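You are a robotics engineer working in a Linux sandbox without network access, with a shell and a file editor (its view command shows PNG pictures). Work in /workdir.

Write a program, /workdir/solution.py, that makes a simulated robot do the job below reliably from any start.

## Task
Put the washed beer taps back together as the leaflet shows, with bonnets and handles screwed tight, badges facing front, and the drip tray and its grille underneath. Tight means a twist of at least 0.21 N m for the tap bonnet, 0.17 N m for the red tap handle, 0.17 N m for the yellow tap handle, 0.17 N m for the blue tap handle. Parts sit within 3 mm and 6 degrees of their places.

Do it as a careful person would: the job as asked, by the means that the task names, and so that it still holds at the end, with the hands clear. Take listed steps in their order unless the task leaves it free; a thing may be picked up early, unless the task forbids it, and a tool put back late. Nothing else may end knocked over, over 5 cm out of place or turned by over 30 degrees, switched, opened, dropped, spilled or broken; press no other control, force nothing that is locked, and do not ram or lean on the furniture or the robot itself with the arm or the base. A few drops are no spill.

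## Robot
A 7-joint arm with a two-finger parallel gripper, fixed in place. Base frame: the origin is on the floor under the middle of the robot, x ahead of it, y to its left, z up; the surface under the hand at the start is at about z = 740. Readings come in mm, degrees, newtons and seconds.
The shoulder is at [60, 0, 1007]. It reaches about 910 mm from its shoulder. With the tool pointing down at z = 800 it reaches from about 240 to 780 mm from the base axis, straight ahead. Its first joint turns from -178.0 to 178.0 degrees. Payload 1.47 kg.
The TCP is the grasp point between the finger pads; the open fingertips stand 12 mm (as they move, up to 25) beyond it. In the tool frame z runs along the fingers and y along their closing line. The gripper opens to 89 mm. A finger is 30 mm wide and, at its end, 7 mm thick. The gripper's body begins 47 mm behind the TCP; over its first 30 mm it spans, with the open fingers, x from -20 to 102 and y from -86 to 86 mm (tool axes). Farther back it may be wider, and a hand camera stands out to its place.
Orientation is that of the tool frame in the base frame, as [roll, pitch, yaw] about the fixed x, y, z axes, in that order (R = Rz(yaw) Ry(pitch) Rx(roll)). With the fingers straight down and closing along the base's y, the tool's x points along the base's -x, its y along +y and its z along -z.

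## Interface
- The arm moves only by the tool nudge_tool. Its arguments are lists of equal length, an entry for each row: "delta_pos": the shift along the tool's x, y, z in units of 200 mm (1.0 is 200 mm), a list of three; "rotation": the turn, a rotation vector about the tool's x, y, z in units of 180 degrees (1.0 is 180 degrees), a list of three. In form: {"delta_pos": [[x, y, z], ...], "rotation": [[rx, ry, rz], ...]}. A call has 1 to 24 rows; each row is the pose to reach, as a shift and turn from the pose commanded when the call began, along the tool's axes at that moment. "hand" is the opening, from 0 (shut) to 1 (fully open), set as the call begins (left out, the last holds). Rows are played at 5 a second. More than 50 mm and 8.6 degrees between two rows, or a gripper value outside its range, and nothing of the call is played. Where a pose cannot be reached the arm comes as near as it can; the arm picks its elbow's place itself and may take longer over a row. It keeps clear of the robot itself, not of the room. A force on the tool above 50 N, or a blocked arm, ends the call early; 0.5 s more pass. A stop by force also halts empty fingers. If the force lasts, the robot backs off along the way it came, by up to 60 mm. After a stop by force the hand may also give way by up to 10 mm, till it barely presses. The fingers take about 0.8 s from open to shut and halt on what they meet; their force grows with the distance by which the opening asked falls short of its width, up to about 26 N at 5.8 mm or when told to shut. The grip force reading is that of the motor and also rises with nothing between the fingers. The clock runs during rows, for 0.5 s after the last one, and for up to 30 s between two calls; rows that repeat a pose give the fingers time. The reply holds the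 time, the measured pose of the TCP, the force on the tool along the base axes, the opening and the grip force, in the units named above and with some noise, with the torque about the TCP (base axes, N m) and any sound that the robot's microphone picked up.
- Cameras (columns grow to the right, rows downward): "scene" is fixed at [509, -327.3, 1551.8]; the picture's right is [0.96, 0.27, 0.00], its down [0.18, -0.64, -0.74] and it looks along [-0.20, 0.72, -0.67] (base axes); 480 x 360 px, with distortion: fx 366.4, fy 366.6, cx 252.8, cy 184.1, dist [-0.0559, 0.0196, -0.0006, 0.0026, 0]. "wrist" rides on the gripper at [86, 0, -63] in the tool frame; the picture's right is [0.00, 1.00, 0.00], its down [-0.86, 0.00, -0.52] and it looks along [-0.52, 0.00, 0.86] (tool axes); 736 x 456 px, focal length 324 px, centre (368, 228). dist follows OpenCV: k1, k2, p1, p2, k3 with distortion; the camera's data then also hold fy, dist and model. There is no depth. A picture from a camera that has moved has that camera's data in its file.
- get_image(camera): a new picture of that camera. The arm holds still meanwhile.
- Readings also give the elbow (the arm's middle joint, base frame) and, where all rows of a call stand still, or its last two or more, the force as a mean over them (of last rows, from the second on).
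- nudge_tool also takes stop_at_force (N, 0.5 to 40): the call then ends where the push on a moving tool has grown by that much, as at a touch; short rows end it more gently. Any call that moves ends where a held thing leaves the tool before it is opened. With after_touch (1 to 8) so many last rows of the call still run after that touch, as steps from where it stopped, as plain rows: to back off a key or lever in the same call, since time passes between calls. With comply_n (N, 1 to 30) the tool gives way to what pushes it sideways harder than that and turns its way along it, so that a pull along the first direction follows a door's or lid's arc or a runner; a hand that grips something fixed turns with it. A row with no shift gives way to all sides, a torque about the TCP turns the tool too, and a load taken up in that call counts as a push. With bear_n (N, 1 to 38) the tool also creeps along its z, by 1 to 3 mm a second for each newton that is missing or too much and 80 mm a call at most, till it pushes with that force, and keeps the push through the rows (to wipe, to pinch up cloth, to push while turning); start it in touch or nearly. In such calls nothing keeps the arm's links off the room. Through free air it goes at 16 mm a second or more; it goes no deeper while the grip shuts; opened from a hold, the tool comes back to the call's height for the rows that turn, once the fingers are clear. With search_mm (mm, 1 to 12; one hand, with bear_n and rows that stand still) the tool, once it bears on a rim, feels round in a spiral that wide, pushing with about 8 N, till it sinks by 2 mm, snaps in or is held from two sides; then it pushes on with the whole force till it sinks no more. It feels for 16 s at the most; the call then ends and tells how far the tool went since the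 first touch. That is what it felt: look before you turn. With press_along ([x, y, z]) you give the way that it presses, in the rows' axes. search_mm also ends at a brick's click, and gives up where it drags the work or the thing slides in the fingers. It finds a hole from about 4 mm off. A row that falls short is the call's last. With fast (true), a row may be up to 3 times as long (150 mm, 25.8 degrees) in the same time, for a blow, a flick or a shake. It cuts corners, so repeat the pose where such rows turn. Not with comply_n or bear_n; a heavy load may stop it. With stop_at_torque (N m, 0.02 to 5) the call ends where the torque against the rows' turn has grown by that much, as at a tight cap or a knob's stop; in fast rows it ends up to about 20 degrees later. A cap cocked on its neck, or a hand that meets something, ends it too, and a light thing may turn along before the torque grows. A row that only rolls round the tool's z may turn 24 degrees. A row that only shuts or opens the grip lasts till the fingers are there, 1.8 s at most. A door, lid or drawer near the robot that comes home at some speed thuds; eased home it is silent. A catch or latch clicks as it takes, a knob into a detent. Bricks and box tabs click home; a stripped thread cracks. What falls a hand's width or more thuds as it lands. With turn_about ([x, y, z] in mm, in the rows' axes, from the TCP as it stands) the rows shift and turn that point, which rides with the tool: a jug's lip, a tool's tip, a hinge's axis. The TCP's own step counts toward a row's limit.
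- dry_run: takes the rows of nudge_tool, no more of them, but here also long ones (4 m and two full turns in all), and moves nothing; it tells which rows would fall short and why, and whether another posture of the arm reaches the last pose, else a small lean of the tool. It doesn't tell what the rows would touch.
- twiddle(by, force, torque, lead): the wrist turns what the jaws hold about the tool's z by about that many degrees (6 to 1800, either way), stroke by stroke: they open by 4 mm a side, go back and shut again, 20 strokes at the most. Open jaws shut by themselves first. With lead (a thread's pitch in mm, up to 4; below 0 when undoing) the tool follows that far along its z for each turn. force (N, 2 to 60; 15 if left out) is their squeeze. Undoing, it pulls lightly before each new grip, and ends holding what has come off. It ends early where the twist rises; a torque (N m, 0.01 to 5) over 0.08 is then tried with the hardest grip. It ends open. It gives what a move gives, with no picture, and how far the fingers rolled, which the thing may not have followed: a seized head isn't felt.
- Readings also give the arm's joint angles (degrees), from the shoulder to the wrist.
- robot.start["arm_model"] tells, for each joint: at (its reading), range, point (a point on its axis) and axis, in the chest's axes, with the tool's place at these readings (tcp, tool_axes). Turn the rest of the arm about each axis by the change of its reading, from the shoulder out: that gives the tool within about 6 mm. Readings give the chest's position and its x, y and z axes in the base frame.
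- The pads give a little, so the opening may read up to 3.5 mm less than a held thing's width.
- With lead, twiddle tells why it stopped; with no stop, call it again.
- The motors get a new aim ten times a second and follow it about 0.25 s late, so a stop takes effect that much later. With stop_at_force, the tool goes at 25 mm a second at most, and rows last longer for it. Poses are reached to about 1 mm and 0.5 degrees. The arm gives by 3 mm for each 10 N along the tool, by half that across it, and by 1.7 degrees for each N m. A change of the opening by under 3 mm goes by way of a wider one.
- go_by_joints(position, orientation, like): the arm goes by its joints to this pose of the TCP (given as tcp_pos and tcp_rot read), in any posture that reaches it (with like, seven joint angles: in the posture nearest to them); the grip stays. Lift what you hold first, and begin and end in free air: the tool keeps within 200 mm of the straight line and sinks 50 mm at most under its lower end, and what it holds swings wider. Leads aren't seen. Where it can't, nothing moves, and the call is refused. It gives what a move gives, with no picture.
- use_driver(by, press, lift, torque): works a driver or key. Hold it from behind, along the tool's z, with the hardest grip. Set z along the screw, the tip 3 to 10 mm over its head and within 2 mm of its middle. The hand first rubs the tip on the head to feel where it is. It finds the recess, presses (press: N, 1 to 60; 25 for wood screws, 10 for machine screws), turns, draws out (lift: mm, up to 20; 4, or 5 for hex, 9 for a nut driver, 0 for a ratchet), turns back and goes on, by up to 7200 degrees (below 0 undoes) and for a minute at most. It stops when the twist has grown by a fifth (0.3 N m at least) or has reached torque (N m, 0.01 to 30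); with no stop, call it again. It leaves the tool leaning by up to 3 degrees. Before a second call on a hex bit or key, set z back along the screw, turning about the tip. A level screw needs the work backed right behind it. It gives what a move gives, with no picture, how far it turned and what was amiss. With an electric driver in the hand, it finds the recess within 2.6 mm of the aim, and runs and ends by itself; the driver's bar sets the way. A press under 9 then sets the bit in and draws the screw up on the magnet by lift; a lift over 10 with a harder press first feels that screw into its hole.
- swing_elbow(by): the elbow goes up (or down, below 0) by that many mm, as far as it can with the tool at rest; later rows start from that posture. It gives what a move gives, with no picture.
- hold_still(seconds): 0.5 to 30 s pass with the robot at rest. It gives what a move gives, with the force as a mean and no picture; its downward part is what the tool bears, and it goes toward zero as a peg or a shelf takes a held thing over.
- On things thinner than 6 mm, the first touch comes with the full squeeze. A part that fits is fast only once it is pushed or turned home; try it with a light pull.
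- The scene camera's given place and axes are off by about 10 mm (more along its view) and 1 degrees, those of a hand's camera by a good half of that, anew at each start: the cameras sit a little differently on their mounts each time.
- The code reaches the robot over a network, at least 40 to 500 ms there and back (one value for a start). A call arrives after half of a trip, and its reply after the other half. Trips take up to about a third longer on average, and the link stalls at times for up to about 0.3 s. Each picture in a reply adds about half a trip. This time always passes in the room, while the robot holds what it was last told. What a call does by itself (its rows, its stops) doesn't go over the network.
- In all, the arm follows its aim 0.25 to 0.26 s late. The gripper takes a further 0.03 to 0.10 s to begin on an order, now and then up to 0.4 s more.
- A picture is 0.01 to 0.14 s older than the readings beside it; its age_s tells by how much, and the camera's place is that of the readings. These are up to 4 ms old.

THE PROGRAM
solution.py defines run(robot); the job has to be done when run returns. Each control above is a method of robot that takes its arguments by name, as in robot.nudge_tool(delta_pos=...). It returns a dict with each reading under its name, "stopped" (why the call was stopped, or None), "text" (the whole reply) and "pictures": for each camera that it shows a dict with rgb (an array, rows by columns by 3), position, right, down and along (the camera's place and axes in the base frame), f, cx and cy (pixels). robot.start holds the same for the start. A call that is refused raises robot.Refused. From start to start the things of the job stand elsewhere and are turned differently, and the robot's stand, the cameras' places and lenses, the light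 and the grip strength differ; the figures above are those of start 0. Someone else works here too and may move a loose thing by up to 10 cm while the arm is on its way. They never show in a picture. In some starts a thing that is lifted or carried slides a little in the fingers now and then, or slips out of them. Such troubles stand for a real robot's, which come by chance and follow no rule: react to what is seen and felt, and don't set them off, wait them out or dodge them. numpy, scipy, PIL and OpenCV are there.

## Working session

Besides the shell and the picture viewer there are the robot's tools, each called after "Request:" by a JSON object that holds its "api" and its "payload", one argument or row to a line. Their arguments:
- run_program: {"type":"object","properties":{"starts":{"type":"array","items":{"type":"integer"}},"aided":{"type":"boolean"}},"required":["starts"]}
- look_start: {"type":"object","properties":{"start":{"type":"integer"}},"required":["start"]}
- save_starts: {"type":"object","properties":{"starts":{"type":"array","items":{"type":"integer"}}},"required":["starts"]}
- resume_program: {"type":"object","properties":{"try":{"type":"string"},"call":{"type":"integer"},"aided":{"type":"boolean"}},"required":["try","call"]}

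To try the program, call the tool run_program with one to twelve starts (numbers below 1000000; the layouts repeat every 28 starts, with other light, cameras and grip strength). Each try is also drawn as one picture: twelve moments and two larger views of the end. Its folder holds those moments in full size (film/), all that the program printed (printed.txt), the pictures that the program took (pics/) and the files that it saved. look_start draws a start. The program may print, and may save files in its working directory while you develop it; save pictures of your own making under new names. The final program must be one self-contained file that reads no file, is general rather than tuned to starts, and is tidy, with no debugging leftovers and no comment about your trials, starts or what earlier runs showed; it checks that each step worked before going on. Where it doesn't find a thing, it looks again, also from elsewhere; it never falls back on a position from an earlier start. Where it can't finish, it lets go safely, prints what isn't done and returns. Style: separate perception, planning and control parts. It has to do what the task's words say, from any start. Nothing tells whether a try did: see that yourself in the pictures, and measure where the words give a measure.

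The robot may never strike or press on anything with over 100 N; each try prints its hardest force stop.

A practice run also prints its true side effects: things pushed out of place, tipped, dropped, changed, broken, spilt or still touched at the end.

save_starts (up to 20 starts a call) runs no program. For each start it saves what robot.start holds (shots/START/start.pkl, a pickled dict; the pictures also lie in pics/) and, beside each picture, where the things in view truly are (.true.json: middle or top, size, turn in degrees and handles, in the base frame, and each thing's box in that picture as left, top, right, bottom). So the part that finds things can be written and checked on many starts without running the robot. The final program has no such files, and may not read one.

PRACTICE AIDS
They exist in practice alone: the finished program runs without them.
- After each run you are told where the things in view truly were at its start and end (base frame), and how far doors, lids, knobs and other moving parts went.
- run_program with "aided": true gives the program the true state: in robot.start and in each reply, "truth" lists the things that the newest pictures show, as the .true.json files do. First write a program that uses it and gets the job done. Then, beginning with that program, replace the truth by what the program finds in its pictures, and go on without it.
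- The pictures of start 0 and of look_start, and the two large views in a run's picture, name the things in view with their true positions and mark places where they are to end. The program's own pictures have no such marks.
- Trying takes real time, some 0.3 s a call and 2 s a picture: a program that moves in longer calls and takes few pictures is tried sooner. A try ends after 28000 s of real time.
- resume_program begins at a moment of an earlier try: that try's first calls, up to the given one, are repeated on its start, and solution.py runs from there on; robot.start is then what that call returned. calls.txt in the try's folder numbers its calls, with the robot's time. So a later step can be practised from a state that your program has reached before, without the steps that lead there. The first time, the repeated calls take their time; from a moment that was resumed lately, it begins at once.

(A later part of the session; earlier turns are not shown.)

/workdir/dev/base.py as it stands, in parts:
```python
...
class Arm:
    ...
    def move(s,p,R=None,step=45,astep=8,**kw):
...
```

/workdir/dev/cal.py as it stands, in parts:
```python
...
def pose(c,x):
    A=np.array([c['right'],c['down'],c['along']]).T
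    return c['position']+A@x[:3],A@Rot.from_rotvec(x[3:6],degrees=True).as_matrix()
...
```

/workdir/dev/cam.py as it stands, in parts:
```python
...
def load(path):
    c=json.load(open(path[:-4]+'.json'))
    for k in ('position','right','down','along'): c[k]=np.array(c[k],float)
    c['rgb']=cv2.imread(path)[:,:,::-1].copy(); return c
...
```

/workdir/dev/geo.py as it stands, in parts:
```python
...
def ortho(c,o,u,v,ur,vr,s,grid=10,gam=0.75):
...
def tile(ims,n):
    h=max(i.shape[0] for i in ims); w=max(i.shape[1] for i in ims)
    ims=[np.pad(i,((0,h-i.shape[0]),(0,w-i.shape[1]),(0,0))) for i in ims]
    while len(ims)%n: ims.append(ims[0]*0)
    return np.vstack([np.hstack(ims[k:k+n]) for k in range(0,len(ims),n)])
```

View /workdir/v/a.png

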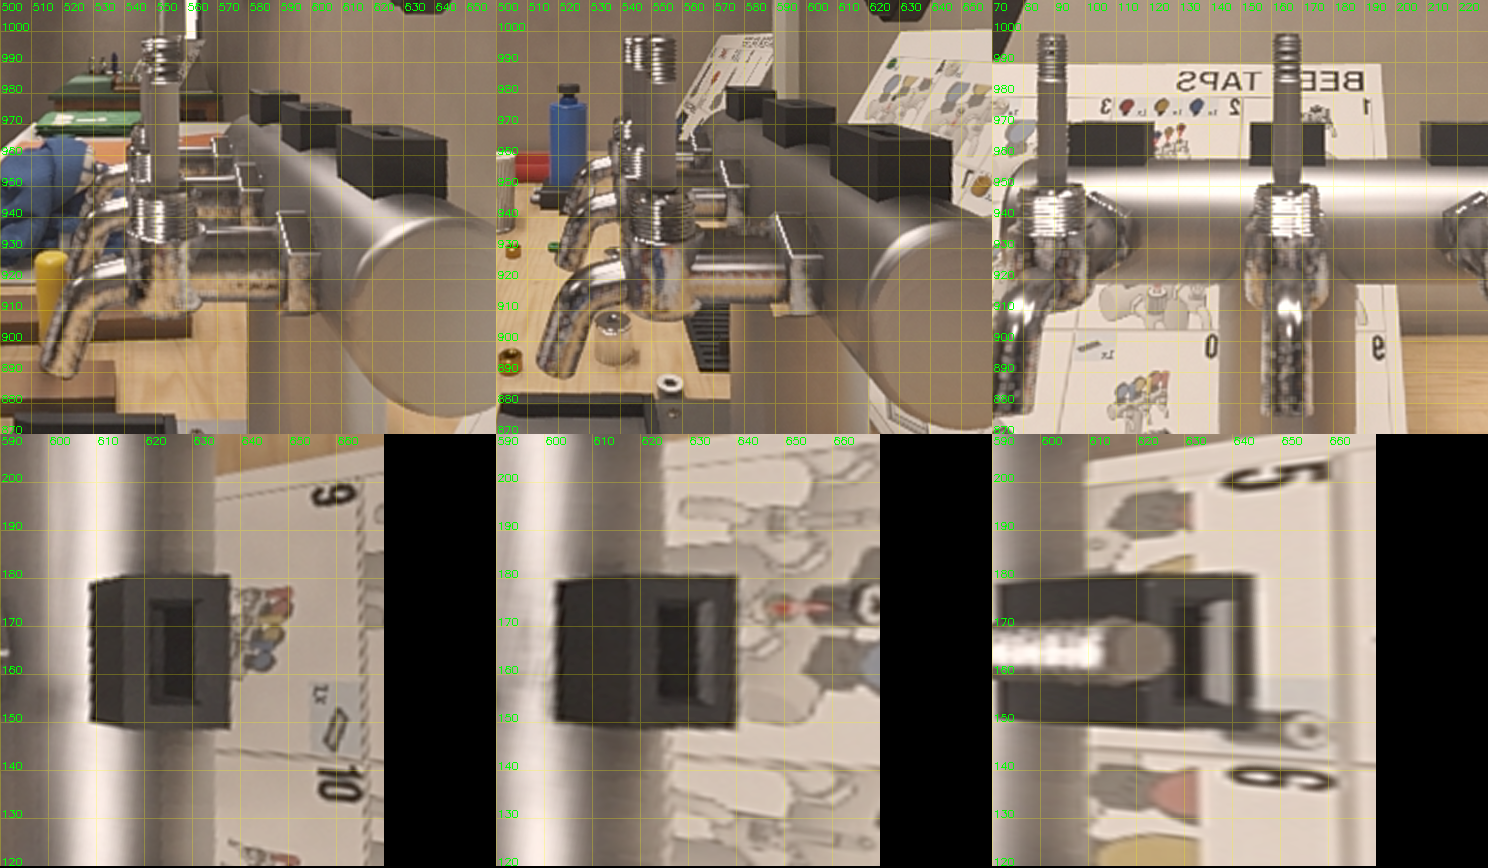

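View /workdir/v/b.png

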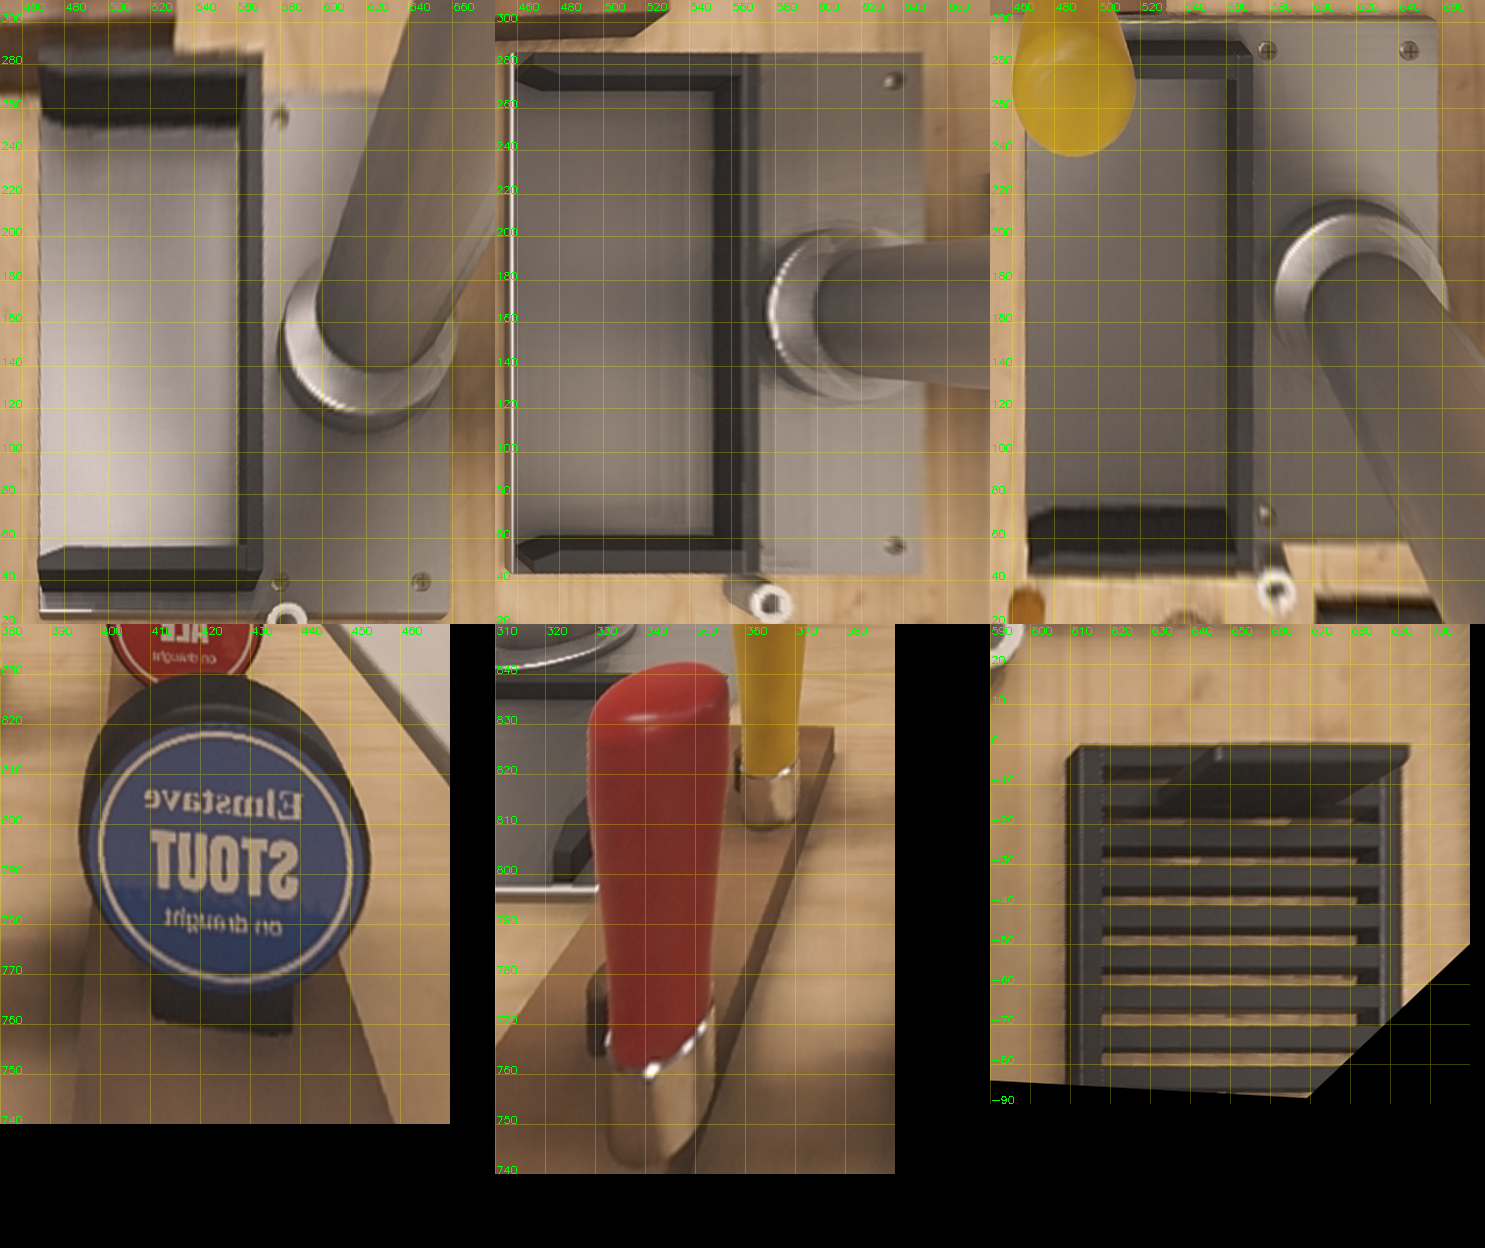

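```bash
cd /workdir
cat dev/base.py > solution.py; cat >> solution.py <<'EOF'
def run(robot):
    a=Arm(robot); log=[]
    def pic(tag,cam='scene'):
        a.r=robot.hold_still(seconds=0.5)
        r=a.pic(cam); c=dict(r['pictures'][cam]); c['tcp']=a.p; c['R']=a.R; c['tag']=tag; c['cam']=cam; c['q']=a.r['joint angles']; c['opening']=a.r['opening']; log.append(c)
    s=robot.start['pictures']['scene']
    a.r=robot.go_by_joints(position=[400,-100,1200],orientation=[180,0,105],like=[0,-10,0,90,0,90,-100])
    ctr=s['position']+330*s['along']-40*s['down']
    z=s['down']
    for k,x in enumerate([s['along'],s['right'],-s['along'],-s['right']]):
        R=np.array([x,np.cross(z,x),z]).T; R=Rot.from_matrix(R).as_matrix()
        p=ctr+110*z
        try:
            a.r=robot.go_by_joints(position=p.tolist(),orientation=Rot.from_matrix(R).as_euler('xyz',degrees=True).tolist())
        except robot.Refused as e: print(e); continue
        a.move(p,R,hand=1 if k!=2 else 0.3); a.move(p,R)
        pic('g%d'%k); print(p,a.p)
    pickle.dump(log,open('log.pkl','wb'))
EOF
```

```text
(no output)
```

Request:
{"api": "run_program", "payload": {
  "starts": [12]
}}

```text
start 12: the program ran to its end; ended at 24 s after 21 calls; force stops 0; side effects: none; picture: runs/007_start12/film.png
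truly, at the start (base frame, mm): ball washer middle [364.0, 304.0, 745.0], turned 135.0 degrees; seal ring middle [551.0, 110.0, 744.0], turned 7.0 degrees; brass collar middle [434.0, 182.0, 746.0], turned -141.0 degrees; red badge middle [78.0, 639.0, 785.0], turned -35.0 degrees; ball washer middle [123.0, 303.0, 745.0], turned 137.0 degrees; seal ring middle [442.0, 557.0, 744.0], turned -100.0 degrees; brass collar middle [317.0, 232.0, 746.0], turned -176.0 degrees; yellow badge middle [123.0, 705.0, 785.0], turned -35.0 degrees; ball washer middle [513.0, 183.0, 745.0], turned 29.0 degrees; seal ring middle [567.0, 175.0, 744.0], turned -5.0 degrees; brass collar middle [358.0, 135.0, 746.0], turned -23.0 degrees; blue badge middle [32.0, 574.0, 785.0], turned -35.0 degrees; drip tray middle [208.0, 354.0, 752.0], turned -54.0 degrees; drip grille middle [607.0, 346.0, 751.0], turned -61.0 degrees; tap bonnet middle [411.0, 347.0, 755.0], turned 130.0 degrees; red tap handle middle [145.0, 554.0, 796.0], turned 147.0 degrees
truly, at the end (base frame, mm): brass collar middle [434.0, 182.0, 746.0], turned -141.0 degrees; red badge middle [78.0, 639.0, 785.0], turned -35.0 degrees; ball washer middle [123.0, 303.0, 745.0], turned 137.0 degrees; seal ring middle [442.0, 557.0, 744.0], turned -100.0 degrees; ball washer middle [513.0, 183.0, 745.0], turned 29.0 degrees; seal ring middle [567.0, 175.0, 744.0], turned -5.0 degrees; blue badge middle [32.0, 574.0, 785.0], turned -35.0 degrees; drip tray middle [208.0, 354.0, 752.0], turned -54.0 degrees; drip grille middle [607.0, 346.0, 751.0], turned -61.0 degrees; tap bonnet middle [411.0, 347.0, 755.0], turned 130.0 degrees; tap bonnet middle [403.0, 249.0, 755.0], turned 150.0 degrees; tap bonnet middle [446.0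, 283.0, 755.0], turned 139.0 degrees; blue tap handle middle [104.0, 491.0, 796.0], turned 147.0 degrees; clamp knob middle [689.0, 4.0, 916.0], turned -45.0 degrees
[ 497.754 -230.438 1225.675] [ 497.7 -230.2 1225.8]
[ 497.754 -230.438 1225.675] [ 497.8 -230.3 1225.4]
[ 497.754 -230.438 1225.675] [ 497.5 -231.1 1225.9]
[ 497.754 -230.438 1225.675] [ 497.5 -230.4 1225.7]
```

```bash
cd /workdir/dev; cat > t4.py <<'EOF'
from geo import *
L=pickle.load(open('/workdir/runs/007_start12/log.pkl','rb'))
ims=[]
for k,c in enumerate(L):
    R=c['R']; u=R[:,1] if k%2==0 else R[:,0]
    ims.append(ortho(c,c['tcp'],u,-R[:,2],(-130,130),(-40,280),1.45,20,0.6))
cv2.imwrite('/workdir/v/a.png',tile(ims,4))
EOF
python3 t4.py
```

```text
(no output)
```

View /workdir/v/a.png

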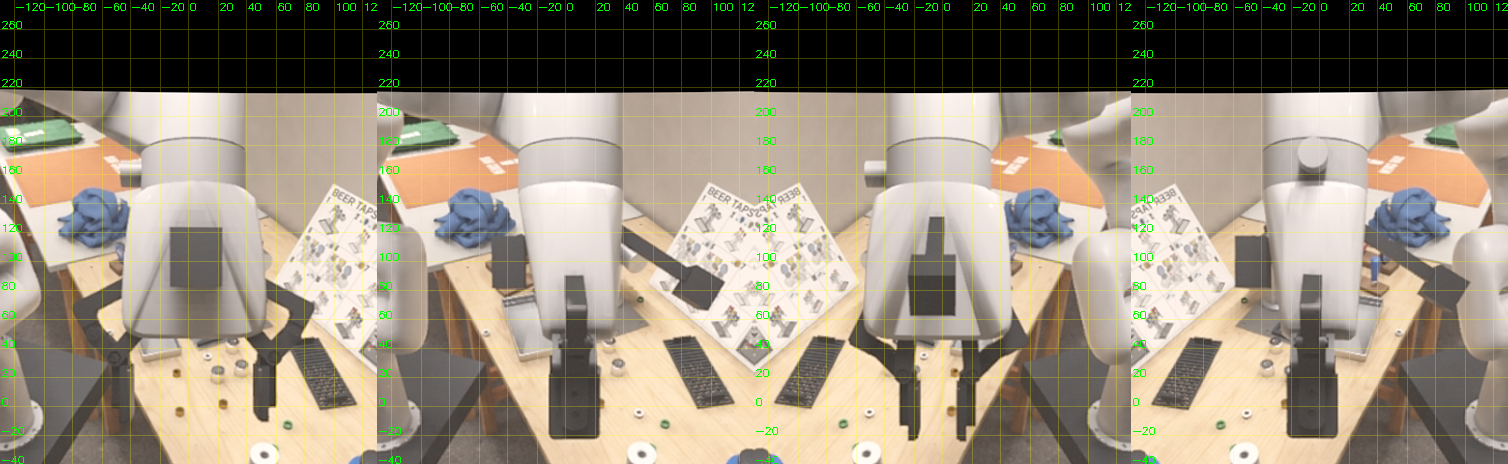

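```bash
cd /workdir
mkdir -p src; cat > src/10_head.py <<'EOF'
"""Put the washed beer taps back together in the order of their leaflet.

Lengths are in mm, angles in degrees and forces in N. The tower's frame has its origin on the
column's axis, x towards the back, y to the left as seen from the front, and the base's z.
"""
from dataclasses import dataclass, field, replace

import cv2
import numpy as np
from scipy.optimize import least_squares
from scipy.spatial.transform import Rotation

# ======================================================================================
# Shapes of the things (heights are counted from the bench top)
# ======================================================================================

NOMINAL_BENCH_Z = 740.0

PLATE_X, PLATE_Y, PLATE_TOP = (-159.0, 43.0), 130.0, 4.0
RAIL_X, RAIL_Y, RAIL_TOP = (-64.7, -54.7), (109.0, 119.0), 14.0
STUD_X, STUD_RADIUS, STUD_TOP, NECK_TOP = -72.0, 4.75, 258.0, 207.0
SOCKET_HALF, SOCKET_FOOT, SOCKET_TOP = (11.0, 16.0), 212.0, 229.0
BAR_RADIUS, BAR_HALF, BAR_HEIGHT, COLUMN_RADIUS = 27.0, 106.0, 185.0, 27.0
TAP_Y = {"red": 76.0, "yellow": 0.0, "blue": -76.0}


# ======================================================================================
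# Geometry
# ======================================================================================

UP = np.array([0.0, 0.0, 1.0])
TOOL_DOWN = np.diag([-1.0, 1.0, -1.0])


def unit(v):
    return v / np.linalg.norm(v, axis=-1, keepdims=True)


def wrap(angle, period=360.0):
    return (angle + period / 2) % period - period / 2


def bearing(v):
    return float(np.degrees(np.arctan2(v[1], v[0])))


def heading(angle):
    return np.array([np.cos(np.radians(angle)), np.sin(np.radians(angle)), 0.0])


def turn_z(angle):
    return Rotation.from_euler("z", angle, degrees=True).as_matrix()


def turn_by(vector):
    return Rotation.from_rotvec(vector, degrees=True).as_matrix()


def turn_vector(matrix):
    return Rotation.from_matrix(matrix).as_rotvec(degrees=True)


@dataclass
class Frame:
    """A rigid placement: origin and axes (as columns) in an outer frame."""
    origin: np.ndarray
    axes: np.ndarray

    @classmethod
    def flat(cls, x, y, z, yaw=0.0):
        return cls(np.array([x, y, z], float), turn_z(yaw))

    @property
    def yaw(self):
        return bearing(self.axes[:, 0])

    def outer(self, points):
        return np.asarray(points, float) @ self.axes.T + self.origin

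    def inner(self, points):
        return (np.asarray(points, float) - self.origin) @ self.axes

    def inverse(self):
        return Frame(-self.origin @ self.axes, self.axes.T)

    def __matmul__(self, other):
        return Frame(self.outer(other.origin), self.axes @ other.axes)


@dataclass
class Pose:
    """A tool pose. yaw is the way the hand camera looks and counts whole turns; a pitch above
    zero swings the fingertips that way, a roll above zero swings them to the left."""
    point: np.ndarray
    yaw: float
    pitch: float = 0.0
    roll: float = 0.0

    @property
    def axes(self):
        angles = [self.yaw, -self.pitch, self.roll]
        return Rotation.from_euler("ZYX", angles, degrees=True).as_matrix() @ TOOL_DOWN

    @property
    def frame(self):
        return Frame(np.asarray(self.point, float), self.axes)

    @classmethod
    def of(cls, frame, near_yaw):
        yaw, pitch, roll = Rotation.from_matrix(frame.axes @ TOOL_DOWN).as_euler("ZYX", degrees=True)
        return cls(frame.origin.copy(), near_yaw + wrap(yaw - near_yaw), -pitch, roll)

    def shifted(self, shift):
        return replace(self, point=self.point + np.asarray(shift, float))

    def raised(self, by):
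        return self.shifted(by * UP)

    def at_height(self, z):
        return self.raised(z - self.point[2])

    def towards(self, other, share):
        def mix(a, b):
            return a + share * (b - a)
        return Pose(mix(self.point, other.point), mix(self.yaw, other.yaw),
                    mix(self.pitch, other.pitch), mix(self.roll, other.roll))


EOF
cat > src/20_views.py <<'EOF'
# ======================================================================================
# Perception: pictures and the hand camera's calibration
# ======================================================================================

CAMERA_IN_TOOL = np.array([86.0, 0.0, -63.0])


def fingertip_depth(opening):
    """How far the fingertips stand beyond the TCP; the fingers swing on 55 mm links."""
    return float(np.sqrt(55.0 ** 2 - (opening / 2 - 9.0) ** 2) - 30.0)


class Mount:
    """How the hand camera really sits, as a correction of the place that its pictures state."""

    def __init__(self):
        self.error = np.zeros(6)
        self.offsets = []

    def note(self, stated, tool):
        self.offsets.append(stated.origin - tool.outer(CAMERA_IN_TOOL))

    def correct(self, stated, error=None):
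        error = self.error if error is None else error
        origin = stated.outer(error[:3]) - np.median(self.offsets, axis=0)
        return Frame(origin, stated.axes @ turn_by(error[3:]))


class View:
    """A picture of the hand camera, with the tool's pose and opening at that time."""

    def __init__(self, picture, tool, opening, mount):
        self.rgb = np.ascontiguousarray(picture["rgb"], dtype=np.uint8)
        axes = np.array([picture["right"], picture["down"], picture["along"]], float).T
        self.stated = Frame(np.array(picture["position"], float), Rotation.from_matrix(axes).as_matrix())
        self.focal = float(picture["f"])
        self.centre = np.array([picture["cx"], picture["cy"]], float) - 0.5
        self.tool, self.opening, self.mount = tool, opening, mount
        mount.note(self.stated, tool)
        self.refresh()

    def refresh(self):
        self.camera = self.mount.correct(self.stated)
        self.eye = self.camera.origin
        self.clear = self._clear_of_fingers()

    def project(self, points):
        local = self.camera.inner(points)
        return self.centre + self.focal * local[..., :2] / np.maximum(local[..., 2:], 1e-3)

    def rays(self, pixels, camera=None):
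        flat = (np.asarray(pixels, float) - self.centre) / self.focal
        local = np.concatenate([flat, np.ones_like(flat[..., :1])], axis=-1)
        return local @ (camera or self.camera).axes.T

    def on_level(self, pixels, z):
        rays = self.rays(pixels)
        return self.eye + rays * (z - self.eye[2]) / np.minimum(rays[..., 2:], -1e-3)

    def sample(self, image, pixels):
        pixels = np.asarray(pixels, np.float32)
        grid = np.clip(pixels if pixels.ndim == 3 else pixels.reshape(1, -1, 2), -9, 9999)
        values = cv2.remap(image, grid, None, cv2.INTER_LINEAR)
        return values.reshape(pixels.shape[:-1] + image.shape[2:])

    def shows(self, points):
        """Which points lie in the picture and not behind a finger."""
        return self.sample(self.clear, self.project(points)) == 255

    def _clear_of_fingers(self):
        mask = np.full(self.rgb.shape[:2], 255, np.uint8)
        tip, gap = fingertip_depth(self.opening), self.opening / 2
        blocks = [((-1.5, 10.0), (tip + 2, tip - 20)), ((-1.5, 17.0), (tip - 14, tip - 50)),
                  ((-12.0, 43.0), (tip - 44, -60.0))]
        for side in (-1, 1):
            for across, depth in blocks:
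                corners = [(x, side * (gap + y), z) for x in (-18, 18) for y in across for z in depth]
                pixels = self.project(self.tool.outer(corners))
                cv2.fillConvexPoly(mask, cv2.convexHull(np.round(pixels).astype(np.int32)), 0)
        return mask


def calibrate(mount, views):
    """Find the camera's mounting error from features matched between views.

    Returns the number of matches that agree with the result.
    """
    sift = cv2.SIFT_create(nfeatures=2500, contrastThreshold=0.012, enable_precise_upscale=True)
    features = []
    for view in views:
        keys, codes = sift.detectAndCompute(cv2.cvtColor(view.rgb, cv2.COLOR_RGB2GRAY), view.clear)
        features.append((np.array([key.pt for key in keys]), codes))

    def misfit(error, pairs):
        cameras = [mount.correct(view.stated, error) for view in views]
        distances = []
        for i, j, pixels_i, pixels_j in pairs:
            ray_i, ray_j = views[i].rays(pixels_i, cameras[i]), views[j].rays(pixels_j, cameras[j])
            base = cameras[j].origin - cameras[i].origin
            line_i, line_j = np.cross(base, ray_j), np.cross(ray_i, base)
            norm = np.hypot(np.linalg.norm(line_i @ cameras[i].axes[:, :2], axis=1),
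                            np.linalg.norm(line_j @ cameras[j].axes[:, :2], axis=1))
            distances.append(views[i].focal * np.sum(ray_i * line_i, axis=1) / np.maximum(norm, 1e-9))
        return np.concatenate(distances)

    pairs = []
    for i, (pixels_i, codes_i) in enumerate(features):
        for j, (pixels_j, codes_j) in enumerate(features[:i]):
            if min(len(pixels_i), len(pixels_j)) < 10 or np.linalg.norm(views[i].eye - views[j].eye) < 30:
                continue
            found = [a for a, b in cv2.BFMatcher().knnMatch(codes_i, codes_j, k=2)
                     if a.distance < 0.78 * b.distance]
            a, b = pixels_i[[m.queryIdx for m in found]], pixels_j[[m.trainIdx for m in found]]
            near = np.abs(misfit(mount.error, [(i, j, a, b)])) < 18 if found else []
            if np.sum(near) >= 8:
                pairs.append((i, j, a[near], b[near]))
    if not pairs:
        return 0
    for scale in (5.0, 1.5, 0.4):
        mount.error = least_squares(misfit, mount.error, args=(pairs,), loss="cauchy", f_scale=scale).x
    for view in views:
        view.refresh()
    return int(np.sum(np.abs(misfit(mount.error, pairs)) < 0.8))


class Plan:
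    """A level grid of points, for looking at a picture as if from straight above."""

    def __init__(self, frame, x_range, y_range, step):
        self.frame, self.step = frame, step
        self.corner = np.array([x_range[0], y_range[0]], float)
        x, y = np.meshgrid(np.arange(*x_range, step), np.arange(*y_range, step))
        self.local = np.stack([x, y, np.zeros_like(x)], axis=-1)

    def points(self, height):
        return self.frame.outer(self.local + height * UP)

    def draw(self, view, image, height):
        """The image on the grid at this height, and which cells it covers."""
        pixels = view.project(self.points(height))
        return view.sample(image, pixels), view.sample(view.clear, pixels) == 255

    def point(self, column, row, height=0.0):
        return self.frame.outer([*(self.corner + self.step * np.array([column, row])), height])


def wood_colour(views):
    """The bench's colour in these pictures: the warmest wide area at the bench's height."""
    plan = Plan(Frame.flat(0, 0, NOMINAL_BENCH_Z), (0, 760), (-760, 760), 8.0)
    distance = np.linalg.norm(plan.local, axis=-1)
    colours = []
    for view in views:
        rgb, seen = plan.draw(view, view.rgb, 0.0)
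        colours.append(rgb[seen & (distance > 330) & (distance < 760)].astype(float))
    colours = np.concatenate(colours)
    warmth = np.minimum(colours[:, 0], 1.5 * colours[:, 1]) - colours[:, 2]
    return np.median(colours[warmth >= np.percentile(warmth, 65)], axis=0)


def against_wood(rgb, wood):
    """Lightness, redness and blueness on a log scale, all zero for the bench's wood."""
    logs = np.log((rgb.astype(np.float32) + 8) / (wood.astype(np.float32) + 8))
    red, green, blue = np.moveaxis(logs, -1, 0)
    return np.stack([logs.mean(axis=-1), red - green, blue - green], axis=-1)


def ramp(value, low, high):
    return np.clip((value - low) / (high - low), 0.0, 1.0).astype(np.float32)


EOF
cat > dev/lib.py <<'EOF'
import glob,pickle,json,sys,time
import numpy as np,cv2
np.set_printoptions(precision=2,suppress=True,linewidth=220)
for _f in sorted(glob.glob('/workdir/src/*.py')): exec(compile(open(_f).read(),_f,'exec'),globals())
def tool_of(r): return Frame(np.array(r['tcp_pos'],float),Rotation.from_euler('xyz',r['tcp_rot'],degrees=True).as_matrix())
def shot(i):
    s=pickle.load(open(f'/workdir/shots/{i}/start.pkl','rb'))
    return View(s['pictures']['wrist'],tool_of(s),s['opening'],Mount())
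def truth(i): return json.load(open(f'/workdir/shots/{i}/pics/000_scene.true.json'))['things']
def tile(ims,n):
    ims=[np.dstack([i]*3) if i.ndim==2 else i for i in ims]
    h=max(i.shape[0] for i in ims); w=max(i.shape[1] for i in ims)
    ims=[np.pad(i,((0,h-i.shape[0]),(0,w-i.shape[1]),(0,0))) for i in ims]
    while len(ims)%n: ims.append(ims[0]*0)
    return np.vstack([np.hstack(ims[k:k+n]) for k in range(0,len(ims),n)])
def save(im,n='a'): cv2.imwrite(f'/workdir/v/{n}.png',np.ascontiguousarray(im[...,::-1]))
def u8(x): return (np.clip(x,0,1)*255).astype(np.uint8)
def label(im,t):
    im=np.ascontiguousarray(im); cv2.putText(im,str(t),(2,12),0,0.45,(0,255,255),1); return im
EOF
cat > dev/t5.py <<'EOF'
from lib import *
ims=[]
for i in range(28):
    v=shot(i); w=wood_colour([v]); t=[x for x in truth(i) if x['name']=='drip tray'][0]
    plan=Plan(Frame.flat(*t['centre'][:2],740,round((t['yaw']+90)/45)*45),(-100,330),(-250,200),2.2)
    c,seen=plan.draw(v,against_wood(cv2.GaussianBlur(v.rgb,(0,0),0.8),w),4)
    im=u8(np.dstack([c[...,0]/2+0.8,ramp(c[...,2]-c[...,1],0,0.6),ramp(c[...,2]-c[...,1],0,0.6)])*seen[...,None])
    ims.append(label(im,i)); print(i,w,end='; ')
save(tile(ims,7))
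EOF
cd dev; python3 t5.py
```

```text
0 [254. 173. 114.]; 1 [161. 140. 108.]; 2 [179. 138.  95.]; 3 [190. 172. 132.]; 4 [166. 126.  86.]; 5 [211. 190. 145.]; 6 [227. 200. 154.]; 7 [150. 131.  97.]; 8 [214. 182. 131.]; 9 [172. 160. 125.]; 10 [183. 134.  87.]; 11 [204. 180. 136.]; 12 [198. 170. 132.]; 13 [174. 154. 120.]; 14 [182. 158. 115.]; 15 [200. 171. 127.]; 16 [181. 148. 106.]; 17 [201. 166. 121.]; 18 [162. 143. 111.]; 19 [185. 163. 121.]; 20 [153. 134.  98.]; 21 [200. 164. 122.]; 22 [178. 153. 116.]; 23 [192. 169. 132.]; 24 [194. 170. 129.]; 25 [189. 165. 127.]; 26 [170. 141. 108.]; 27 [232. 194. 137.]; 
```

View /workdir/v/a.png

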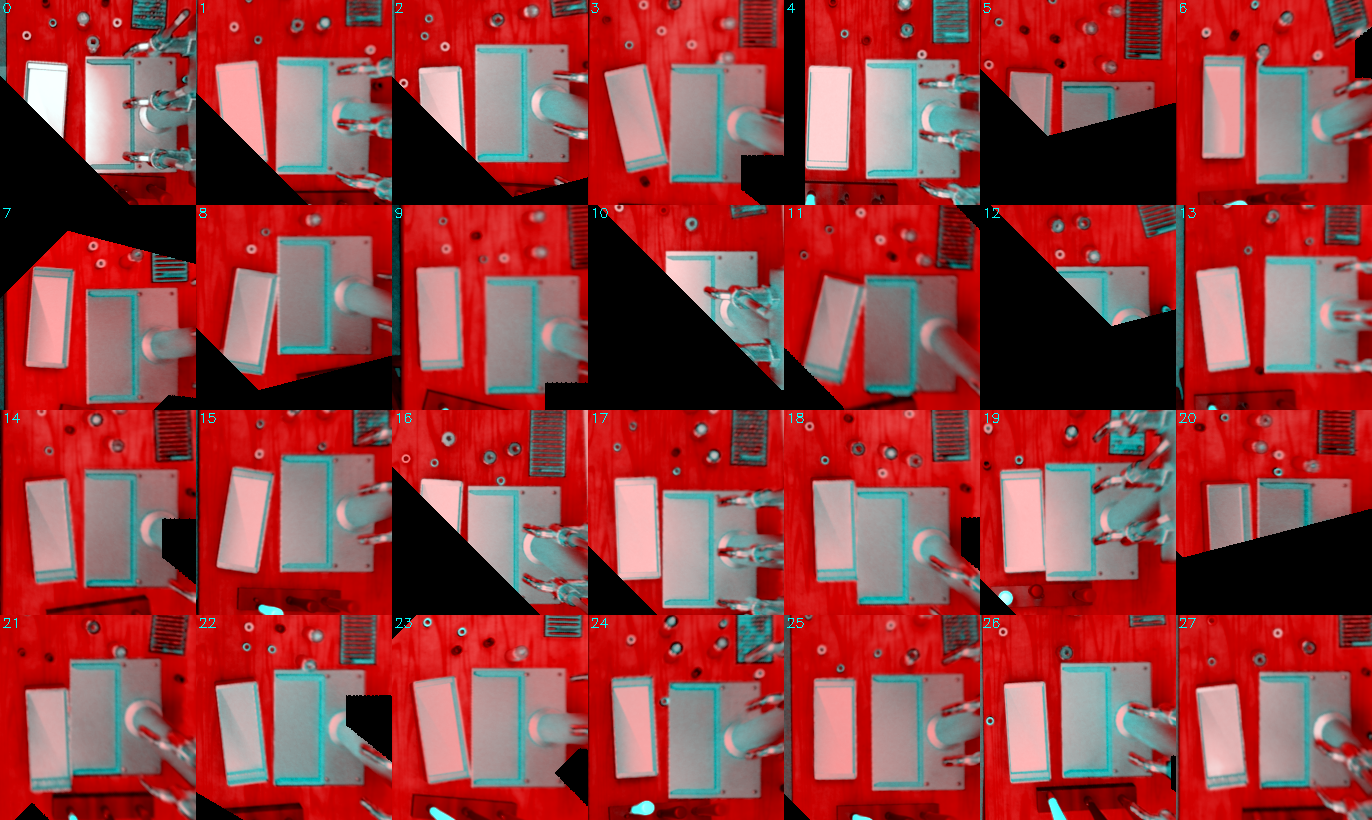

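```bash
cd /workdir; cat > src/30_outline.py <<'EOF'
# ======================================================================================
# Perception: fitting known outlines to pictures
# ======================================================================================
# An outline is an array of rows (point, tangent) in a thing's own frame. A shape is a function
# that gives the outline that is seen from an eye, whose place is given in that frame too.


def line(start, end, spacing=3.0):
    start, end = np.array(start, float), np.array(end, float)
    count = max(2, int(np.linalg.norm(end - start) / spacing))
    shares = (np.arange(count)[:, None] + 0.5) / count
    return np.hstack([start + shares * (end - start), np.tile(unit(end - start), (count, 1))])


def arc(centre, radius, middle=0.0, half=180.0, spacing=1.5, plane=(0, 1)):
    count = max(3, int(2 * np.radians(half) * radius / spacing))
    angles = np.radians(middle + half * (2 * (np.arange(count) + 0.5) / count - 1))[:, None]
    u, v = np.eye(3)[list(plane)]
    return np.hstack([np.array(centre, float) + radius * (np.cos(angles) * u + np.sin(angles) * v),
                      np.cos(angles) * v - np.sin(angles) * u])


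def flanks(eye, foot, top, radii, spacing=1.5):
    """The two sides of an upright cylinder or cone."""
    foot, top = np.array(foot, float), np.array(top, float)
    away = eye - foot
    spread = np.degrees(np.arccos(min(1.0, radii[0] / max(np.hypot(*away[:2]), 1e-6))))
    ways = [heading(bearing(away) + side * spread) for side in (-1, 1)]
    return np.vstack([line(foot + radii[0] * way, top + radii[1] * way, spacing) for way in ways])


def box_outline(eye, low, high, spacing=2.0):
    """The silhouette of a box, without the edges on which it stands."""
    bounds = np.array([low, high], float)
    facing = np.array([eye < bounds[0], eye > bounds[1]])
    edges = []
    for along, a, b in ((0, 1, 2), (1, 0, 2), (2, 0, 1)):
        for i, j in ((0, 0), (0, 1), (1, 0), (1, 1)):
            if facing[i, a] != facing[j, b] and (b != 2 or j == 1):
                ends = bounds.copy()
                ends[:, a], ends[:, b] = bounds[i, a], bounds[j, b]
                edges.append(line(ends[0], ends[1], spacing))
    return np.vstack(edges)


def rectangle(half_x, half_y, z, corner=0.0, spacing=3.0):
    return np.vstack([line((s * half_x, corner - half_y, z), (s * half_x, half_y - corner, z), spacing)
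                      for s in (-1, 1)]
                     + [line((corner - half_x, s * half_y, z), (half_x - corner, s * half_y, z), spacing)
                        for s in (-1, 1)])


def nearest_edges(view, points, tangents, reach):
    """For each outline point: the clearest edge across it, the way across, and its contrast."""
    pixels = view.project(points)
    along = unit(view.project(points + 0.5 * tangents) - pixels + 1e-9)
    across = along[:, ::-1] * [-1, 1]
    steps = np.arange(-reach - 1.0, reach + 1.01, 0.5)
    grid = pixels[:, None] + steps[:, None] * across[:, None]
    image = cv2.GaussianBlur(view.rgb.astype(np.float32), (0, 0), 0.6)
    profile = sum(view.sample(image, grid + shift * along[:, None]) for shift in (-1, 0, 1)) / 3
    slope = np.linalg.norm(profile[:, 2:] - profile[:, :-2], axis=-1)
    before, here, after = slope[:, :-2], slope[:, 1:-1], slope[:, 2:]
    steps = steps[2:-2]
    rating = np.where((here >= before) & (here > after), np.sqrt(here), 0) * np.exp(-(steps / reach) ** 2)
    best = np.arange(len(pixels)), rating.argmax(axis=1)
    bend = np.minimum(before[best] - 2 * here[best] + after[best], -1e-6)
    offset = steps[best[1]] + np.clip(0.25 * (before[best] - after[best]) / bend, -0.5, 0.5)
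    return pixels + offset[:, None] * across, across, np.where(rating[best] > 0, here[best], 0.0)


def fit_shape(views, frame, shape, free, reaches=(6, 4, 2.5, 2)):
    """Move a frame till its shape lies on the pictures' edges.

    free names the ways it may move: x, y, z, and turns a, b, c about these axes. Returns the
    frame and the share of the outline in view that is backed by an edge.
    """
    chosen = ["xyzabc".index(way) for way in free]
    support = 0.0

    def moved(values):
        step = np.zeros(6)
        step[chosen] = values
        return frame @ Frame(step[:3], turn_by(step[3:]))

    def misfit(values):
        trial = moved(values)
        gaps = [weight * np.sum((view.project(trial.outer(points)) - edges) * across, axis=1)
                for view, points, edges, across, weight in matches]
        return np.concatenate(gaps + [0.05 * values])

    for reach in reaches:
        matches = []
        for view in views:
            outline = shape(frame.inner(view.eye))
            outline = outline[view.shows(frame.outer(outline[:, :3]))] if len(outline) else outline
            if len(outline) >= 8:
                edges, across, contrast = nearest_edges(
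                    view, frame.outer(outline[:, :3]), outline[:, 3:] @ frame.axes.T, reach)
                matches.append((view, outline[:, :3], edges, across, ramp(contrast, 3.0, 12.0)))
        if not matches:
            return frame, 0.0
        result = least_squares(misfit, np.zeros(len(chosen)), loss="cauchy", f_scale=reach / 5)
        frame = moved(result.x)
        weights = np.concatenate([match[-1] for match in matches])
        support = float(np.mean((weights > 0.3) & (np.abs(result.fun[:len(weights)]) < 0.8 * weights)))
    return frame, support


def match_patches(plan, layers, seen, patches, yaws):
    """The best level placement of a template made of rectangles, and how well it fits.

    A patch is (layer, weight, rectangles); the score sums the weighted means of the layers over
    the rectangles (x0, x1, y0, y1). Cells that are not seen count as undecided.
    """
    span = max(np.hypot(x, y) for _, _, boxes in patches for box in boxes for x in box[:2] for y in box[2:])
    size = int(span / plan.step) + 2
    grid = np.stack(np.meshgrid(*[np.arange(-size, size + 1) * plan.step] * 2), axis=-1)
    layers = [np.where(seen, layer - 0.5, 0).astype(np.float32) for layer in layers]
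    best = (-np.inf, None)
    for yaw in yaws:
        x, y = np.moveaxis(grid @ turn_z(yaw)[:2, :2], -1, 0)
        kernels = np.zeros((len(layers),) + x.shape, np.float32)
        for layer, weight, boxes in patches:
            cover = sum(ramp(np.minimum(np.minimum(x - x0, x1 - x), np.minimum(y - y0, y1 - y)),
                             -plan.step / 2, plan.step / 2) for x0, x1, y0, y1 in boxes)
            kernels[layer] += weight * cover / cover.sum()
        score = sum(cv2.filter2D(layer, -1, kernel, borderType=cv2.BORDER_CONSTANT)
                    for layer, kernel in zip(layers, kernels))
        _, top, _, (column, row) = cv2.minMaxLoc(score)
        if top > best[0]:
            best = (top, Frame(plan.point(column, row), plan.frame.axes @ turn_z(yaw)))
    return best[1], best[0] / (0.5 * sum(abs(weight) for _, weight, _ in patches))


EOF
cat > src/40_tower.py <<'EOF'
# ======================================================================================
# Perception: the tower
# ======================================================================================


def greyness(tones):
    """1 for metal, black and white things, 0 for wood."""
    return ramp(tones[..., 2] - tones[..., 1], 0.12, 0.32)


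def darkness(tones):
    return ramp(-tones[..., 0], 0.7, 1.15)


def tower_shape(eye):
    (front, back), side = PLATE_X, PLATE_Y
    edges = [box_outline(eye, (front, -side, 0), (back, side, PLATE_TOP), spacing=6.0)]
    for y in TAP_Y.values():
        edges.append(box_outline(eye, (-SOCKET_HALF[0], y - SOCKET_HALF[1], SOCKET_FOOT + 2),
                                 (SOCKET_HALF[0], y + SOCKET_HALF[1], SOCKET_TOP), spacing=1.5))
        edges.append(flanks(eye, (STUD_X, y, NECK_TOP + 8), (STUD_X, y, STUD_TOP - 2), [STUD_RADIUS] * 2))
    return np.vstack(edges)


def find_tower(view, wood):
    """A first placement of the tower, from its grey plate and black tray rails, or None."""
    plan = Plan(Frame.flat(0, 0, NOMINAL_BENCH_Z), (-100, 950), (-900, 900), 4.0)
    tones, seen = plan.draw(view, against_wood(cv2.GaussianBlur(view.rgb, (0, 0), 1.0), wood), 9.0)
    (front, back), side, (inner, outer) = PLATE_X, PLATE_Y, RAIL_Y
    floor = [(front + 8, RAIL_X[0] - 14, 14 - inner, inner - 14)]
    patches = [(0, 1.0, [(front + 6, back - 12, 6 - side, side - 6)]),
               (0, -0.5, [(front, back, side + 8, side + 22)]),
               (0, -0.5, [(front, back, -side - 22, -side - 8)]),
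               (0, -0.3, [(front - 16, front - 6, -side, side)]),
               (1, 0.7, [(*RAIL_X, -outer, outer)]),
               (1, 0.7, [(front + 10, RAIL_X[0], inner, outer), (front + 10, RAIL_X[0], -outer, -inner)]),
               (1, -0.7, floor)]
    tower, score = match_patches(plan, [greyness(tones), darkness(tones)], seen, patches, range(-90, 91, 3))
    if score < 0.55:
        return None
    tower, support = fit_shape([view], tower, tower_shape, "xyc", reaches=(10, 7, 5, 3))
    return tower if support > 0.2 else None


EOF
cat > src/70_arm.py <<'EOF'
# ======================================================================================
# Control: the arm
# ======================================================================================

FULL_OPENING = 89.0
ROW_SHIFT, ROW_TURN, ROW_ROLL, MOST_ROWS = 48.0, 8.2, 22.0, 24


class Trouble(Exception):
    """A step did not go as it should."""


class Arm:
    """Moves the tool through poses in the base frame and takes pictures."""

    def __init__(self, robot):
        self.robot = robot
        self.mount = Mount()
        self.reading = robot.start
        self.aim = Pose.of(self.tool, 0.0)

    @property
    def tool(self):
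        axes = Rotation.from_euler("xyz", self.reading["tcp_rot"], degrees=True).as_matrix()
        return Frame(np.array(self.reading["tcp_pos"], float), axes)

    @property
    def pose(self):
        return Pose.of(self.tool, self.aim.yaw)

    @property
    def opening(self):
        return float(self.reading["opening"])

    @property
    def force(self):
        return np.array(self.reading["force"], float)

    def take_reply(self, reply):
        """Adopt the reply to a call after which the arm is wherever it has ended up."""
        self.reading = reply
        self.aim = self.pose

    def play(self, poses, opening=None, **options):
        """Run one call through these poses; True if it got to their end."""
        start = self.aim.frame
        rows = [start.inverse() @ pose.frame for pose in poses]
        if opening is not None:
            options["hand"] = float(np.clip(opening / FULL_OPENING, 0.0, 1.0))
        reply = self.robot.nudge_tool(delta_pos=[(row.origin / 200).tolist() for row in rows],
                                      rotation=[(turn_vector(row.axes) / 180).tolist() for row in rows],
                                      **options)
        self.reading, self.aim = reply, poses[-1]
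        done = not reply["stopped"] and "out of reach" not in reply["text"]
        if not done or "bear_n" in options or "comply_n" in options:
            self.aim = self.pose
        return done

    def rows_to(self, start, end, step):
        """Poses on the straight way between two poses, with a soft start and end."""
        shift = np.linalg.norm(end.point - start.point)
        lean = np.hypot(end.pitch - start.pitch, end.roll - start.roll)
        turn = abs(end.yaw - start.yaw)
        upright = max(abs(start.pitch), abs(start.roll), lean, shift) < 0.01
        length = max(shift / step, turn / ROW_ROLL if upright else (turn + lean) / ROW_TURN)
        ease = [0.3, 0.65] if length > 1.5 and step > 15 else []
        steps = np.array(ease + [1.0] * max(1, int(np.ceil(length - 2 * sum(ease)))) + ease[::-1])
        return [start.towards(end, share) for share in np.cumsum(steps) / steps.sum()]

    def go(self, *waypoints, step=ROW_SHIFT, rest=1, opening=None, **options):
        """Go straight from waypoint to waypoint; True if nothing stopped the tool."""
        rows = []
        for waypoint in waypoints:
            rows += self.rows_to(rows[-1] if rows else self.aim, waypoint, step)
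        rows += [waypoints[-1]] * rest
        while rows:
            count = sum(1 for _ in takewhile(lambda row: abs(row.yaw - self.aim.yaw) < 170, rows[:MOST_ROWS]))
            if not self.play(rows[:count], opening, **options):
                return False
            rows, opening = rows[count:], None
        return True

    def move(self, *waypoints, **options):
        """Like go, for ways that ought to be free."""
        if not self.go(*waypoints, **options):
            miss = np.linalg.norm(self.pose.point - waypoints[-1].point)
            if self.reading["stopped"] or miss > 4.0:
                raise Trouble(f"a move ended {miss:.0f} mm short: {self.reading['stopped'] or 'out of reach'}")

    def settle(self, target, tolerance=0.25):
        """Take out what is left between the measured pose and the target."""
        for _ in range(3):
            miss = self.tool.inverse() @ target.frame
            if np.linalg.norm(miss.origin) < tolerance and np.linalg.norm(turn_vector(miss.axes)) < 0.3:
                break
            self.aim = self.pose
            self.move(target, step=10.0)

    def set_opening(self, opening):
        self.play([self.aim] * 3, opening)
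        return self.opening

    def jump(self, pose, joints):
        """Go by the joints to a pose in free air, in the posture nearest to these angles."""
        angles = Rotation.from_matrix(pose.axes).as_euler("xyz", degrees=True)
        self.aim = pose
        self.take_reply(self.robot.go_by_joints(position=pose.point.tolist(), orientation=angles.tolist(),
                                                like=[float(angle) for angle in joints]))
        self.move(pose)

    def look(self):
        picture = self.robot.get_image(camera="wrist")["pictures"]["wrist"]
        return View(picture, self.tool, self.opening, self.mount)


EOF
sed -i 's/^from dataclasses import dataclass, field, replace/from dataclasses import dataclass, field, replace\nfrom itertools import takewhile/' src/10_head.py
cat > dev/t6.py <<'EOF'
from lib import *
T={}
for i in range(28):
    v=shot(i); w=wood_colour([v]); t0=time.time()
    t=find_tower(v,w)
    if t is None: print(i,None); continue
    _,s=fit_shape([v],t,tower_shape,'xyc',(2,))
    print(i,t.origin,round(t.yaw,1),round(s,2),'rel az',round(bearing(t.origin-[60,0,0])-t.yaw),'dist',np.hypot(*(t.origin-[60,0,0])[:2]).round(),round(time.time()-t0,1))
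EOF
cd dev; python3 t6.py
```

```text
0 None
1 [427.16 521.59 740.  ] 45.6 0.52 rel az 9 dist 638.0 2.9
2 [435.18 526.93 740.  ] 44.9 0.6 rel az 10 dist 647.0 2.9
3 [732.78 121.23 740.  ] 0.4 0.8 rel az 10 dist 684.0 3.0
4 [623.71 168.43 740.  ] 0.5 0.63 rel az 16 dist 588.0 2.9
5 None
6 [721.37  59.83 740.  ] 0.9 0.57 rel az 4 dist 664.0 2.9
7 [ 591.78 -433.12  740.  ] -45.8 0.38 rel az 7 dist 686.0 2.9
8 [479.15 566.99 740.  ] 44.5 0.74 rel az 9 dist 705.0 2.8
9 [729.44   8.52 740.  ] -0.1 0.79 rel az 1 dist 669.0 2.8
10 None
11 [ 605.03 -426.44  740.  ] -45.3 0.65 rel az 7 dist 692.0 2.9
12 None
13 [671.97 114.31 740.  ] 0.0 0.72 rel az 11 dist 623.0 2.9
14 [683.37  71.68 740.  ] 0.5 0.77 rel az 6 dist 627.0 2.9
15 [436.74 593.3  740.  ] 45.1 0.73 rel az 13 dist 703.0 3.0
16 None
17 [358.04 603.41 740.  ] 44.8 0.6 rel az 19 dist 673.0 2.9
18 [680.04  66.4  740.  ] -0.4 0.83 rel az 6 dist 624.0 3.1
19 [356.67 516.81 740.  ] 44.4 0.67 rel az 16 dist 596.0 2.9
20 None
21 [ 632.09 -323.66  740.  ] -45.3 0.74 rel az 16 dist 657.0 2.9
22 [666.53 110.55 740.  ] 0.1 0.63 rel az 10 dist 617.0 3.0
23 [ 561.52 -542.21  740.  ] -44.8 0.57 rel az -2 dist 739.0 2.9
24 [316.64 555.22 740.  ] 44.4 0.66 rel az 21 dist 612.0 2.9
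25 [397.65 562.45 740.  ] 44.4 0.55 rel az 15 dist 656.0 2.9
26 [721.3  158.47 740.  ] -2.8 0.62 rel az 16 dist 680.0 2.8
27 [ 591.64 -289.06  740.  ] -45.2 0.7 rel az 17 dist 605.0 2.8
```

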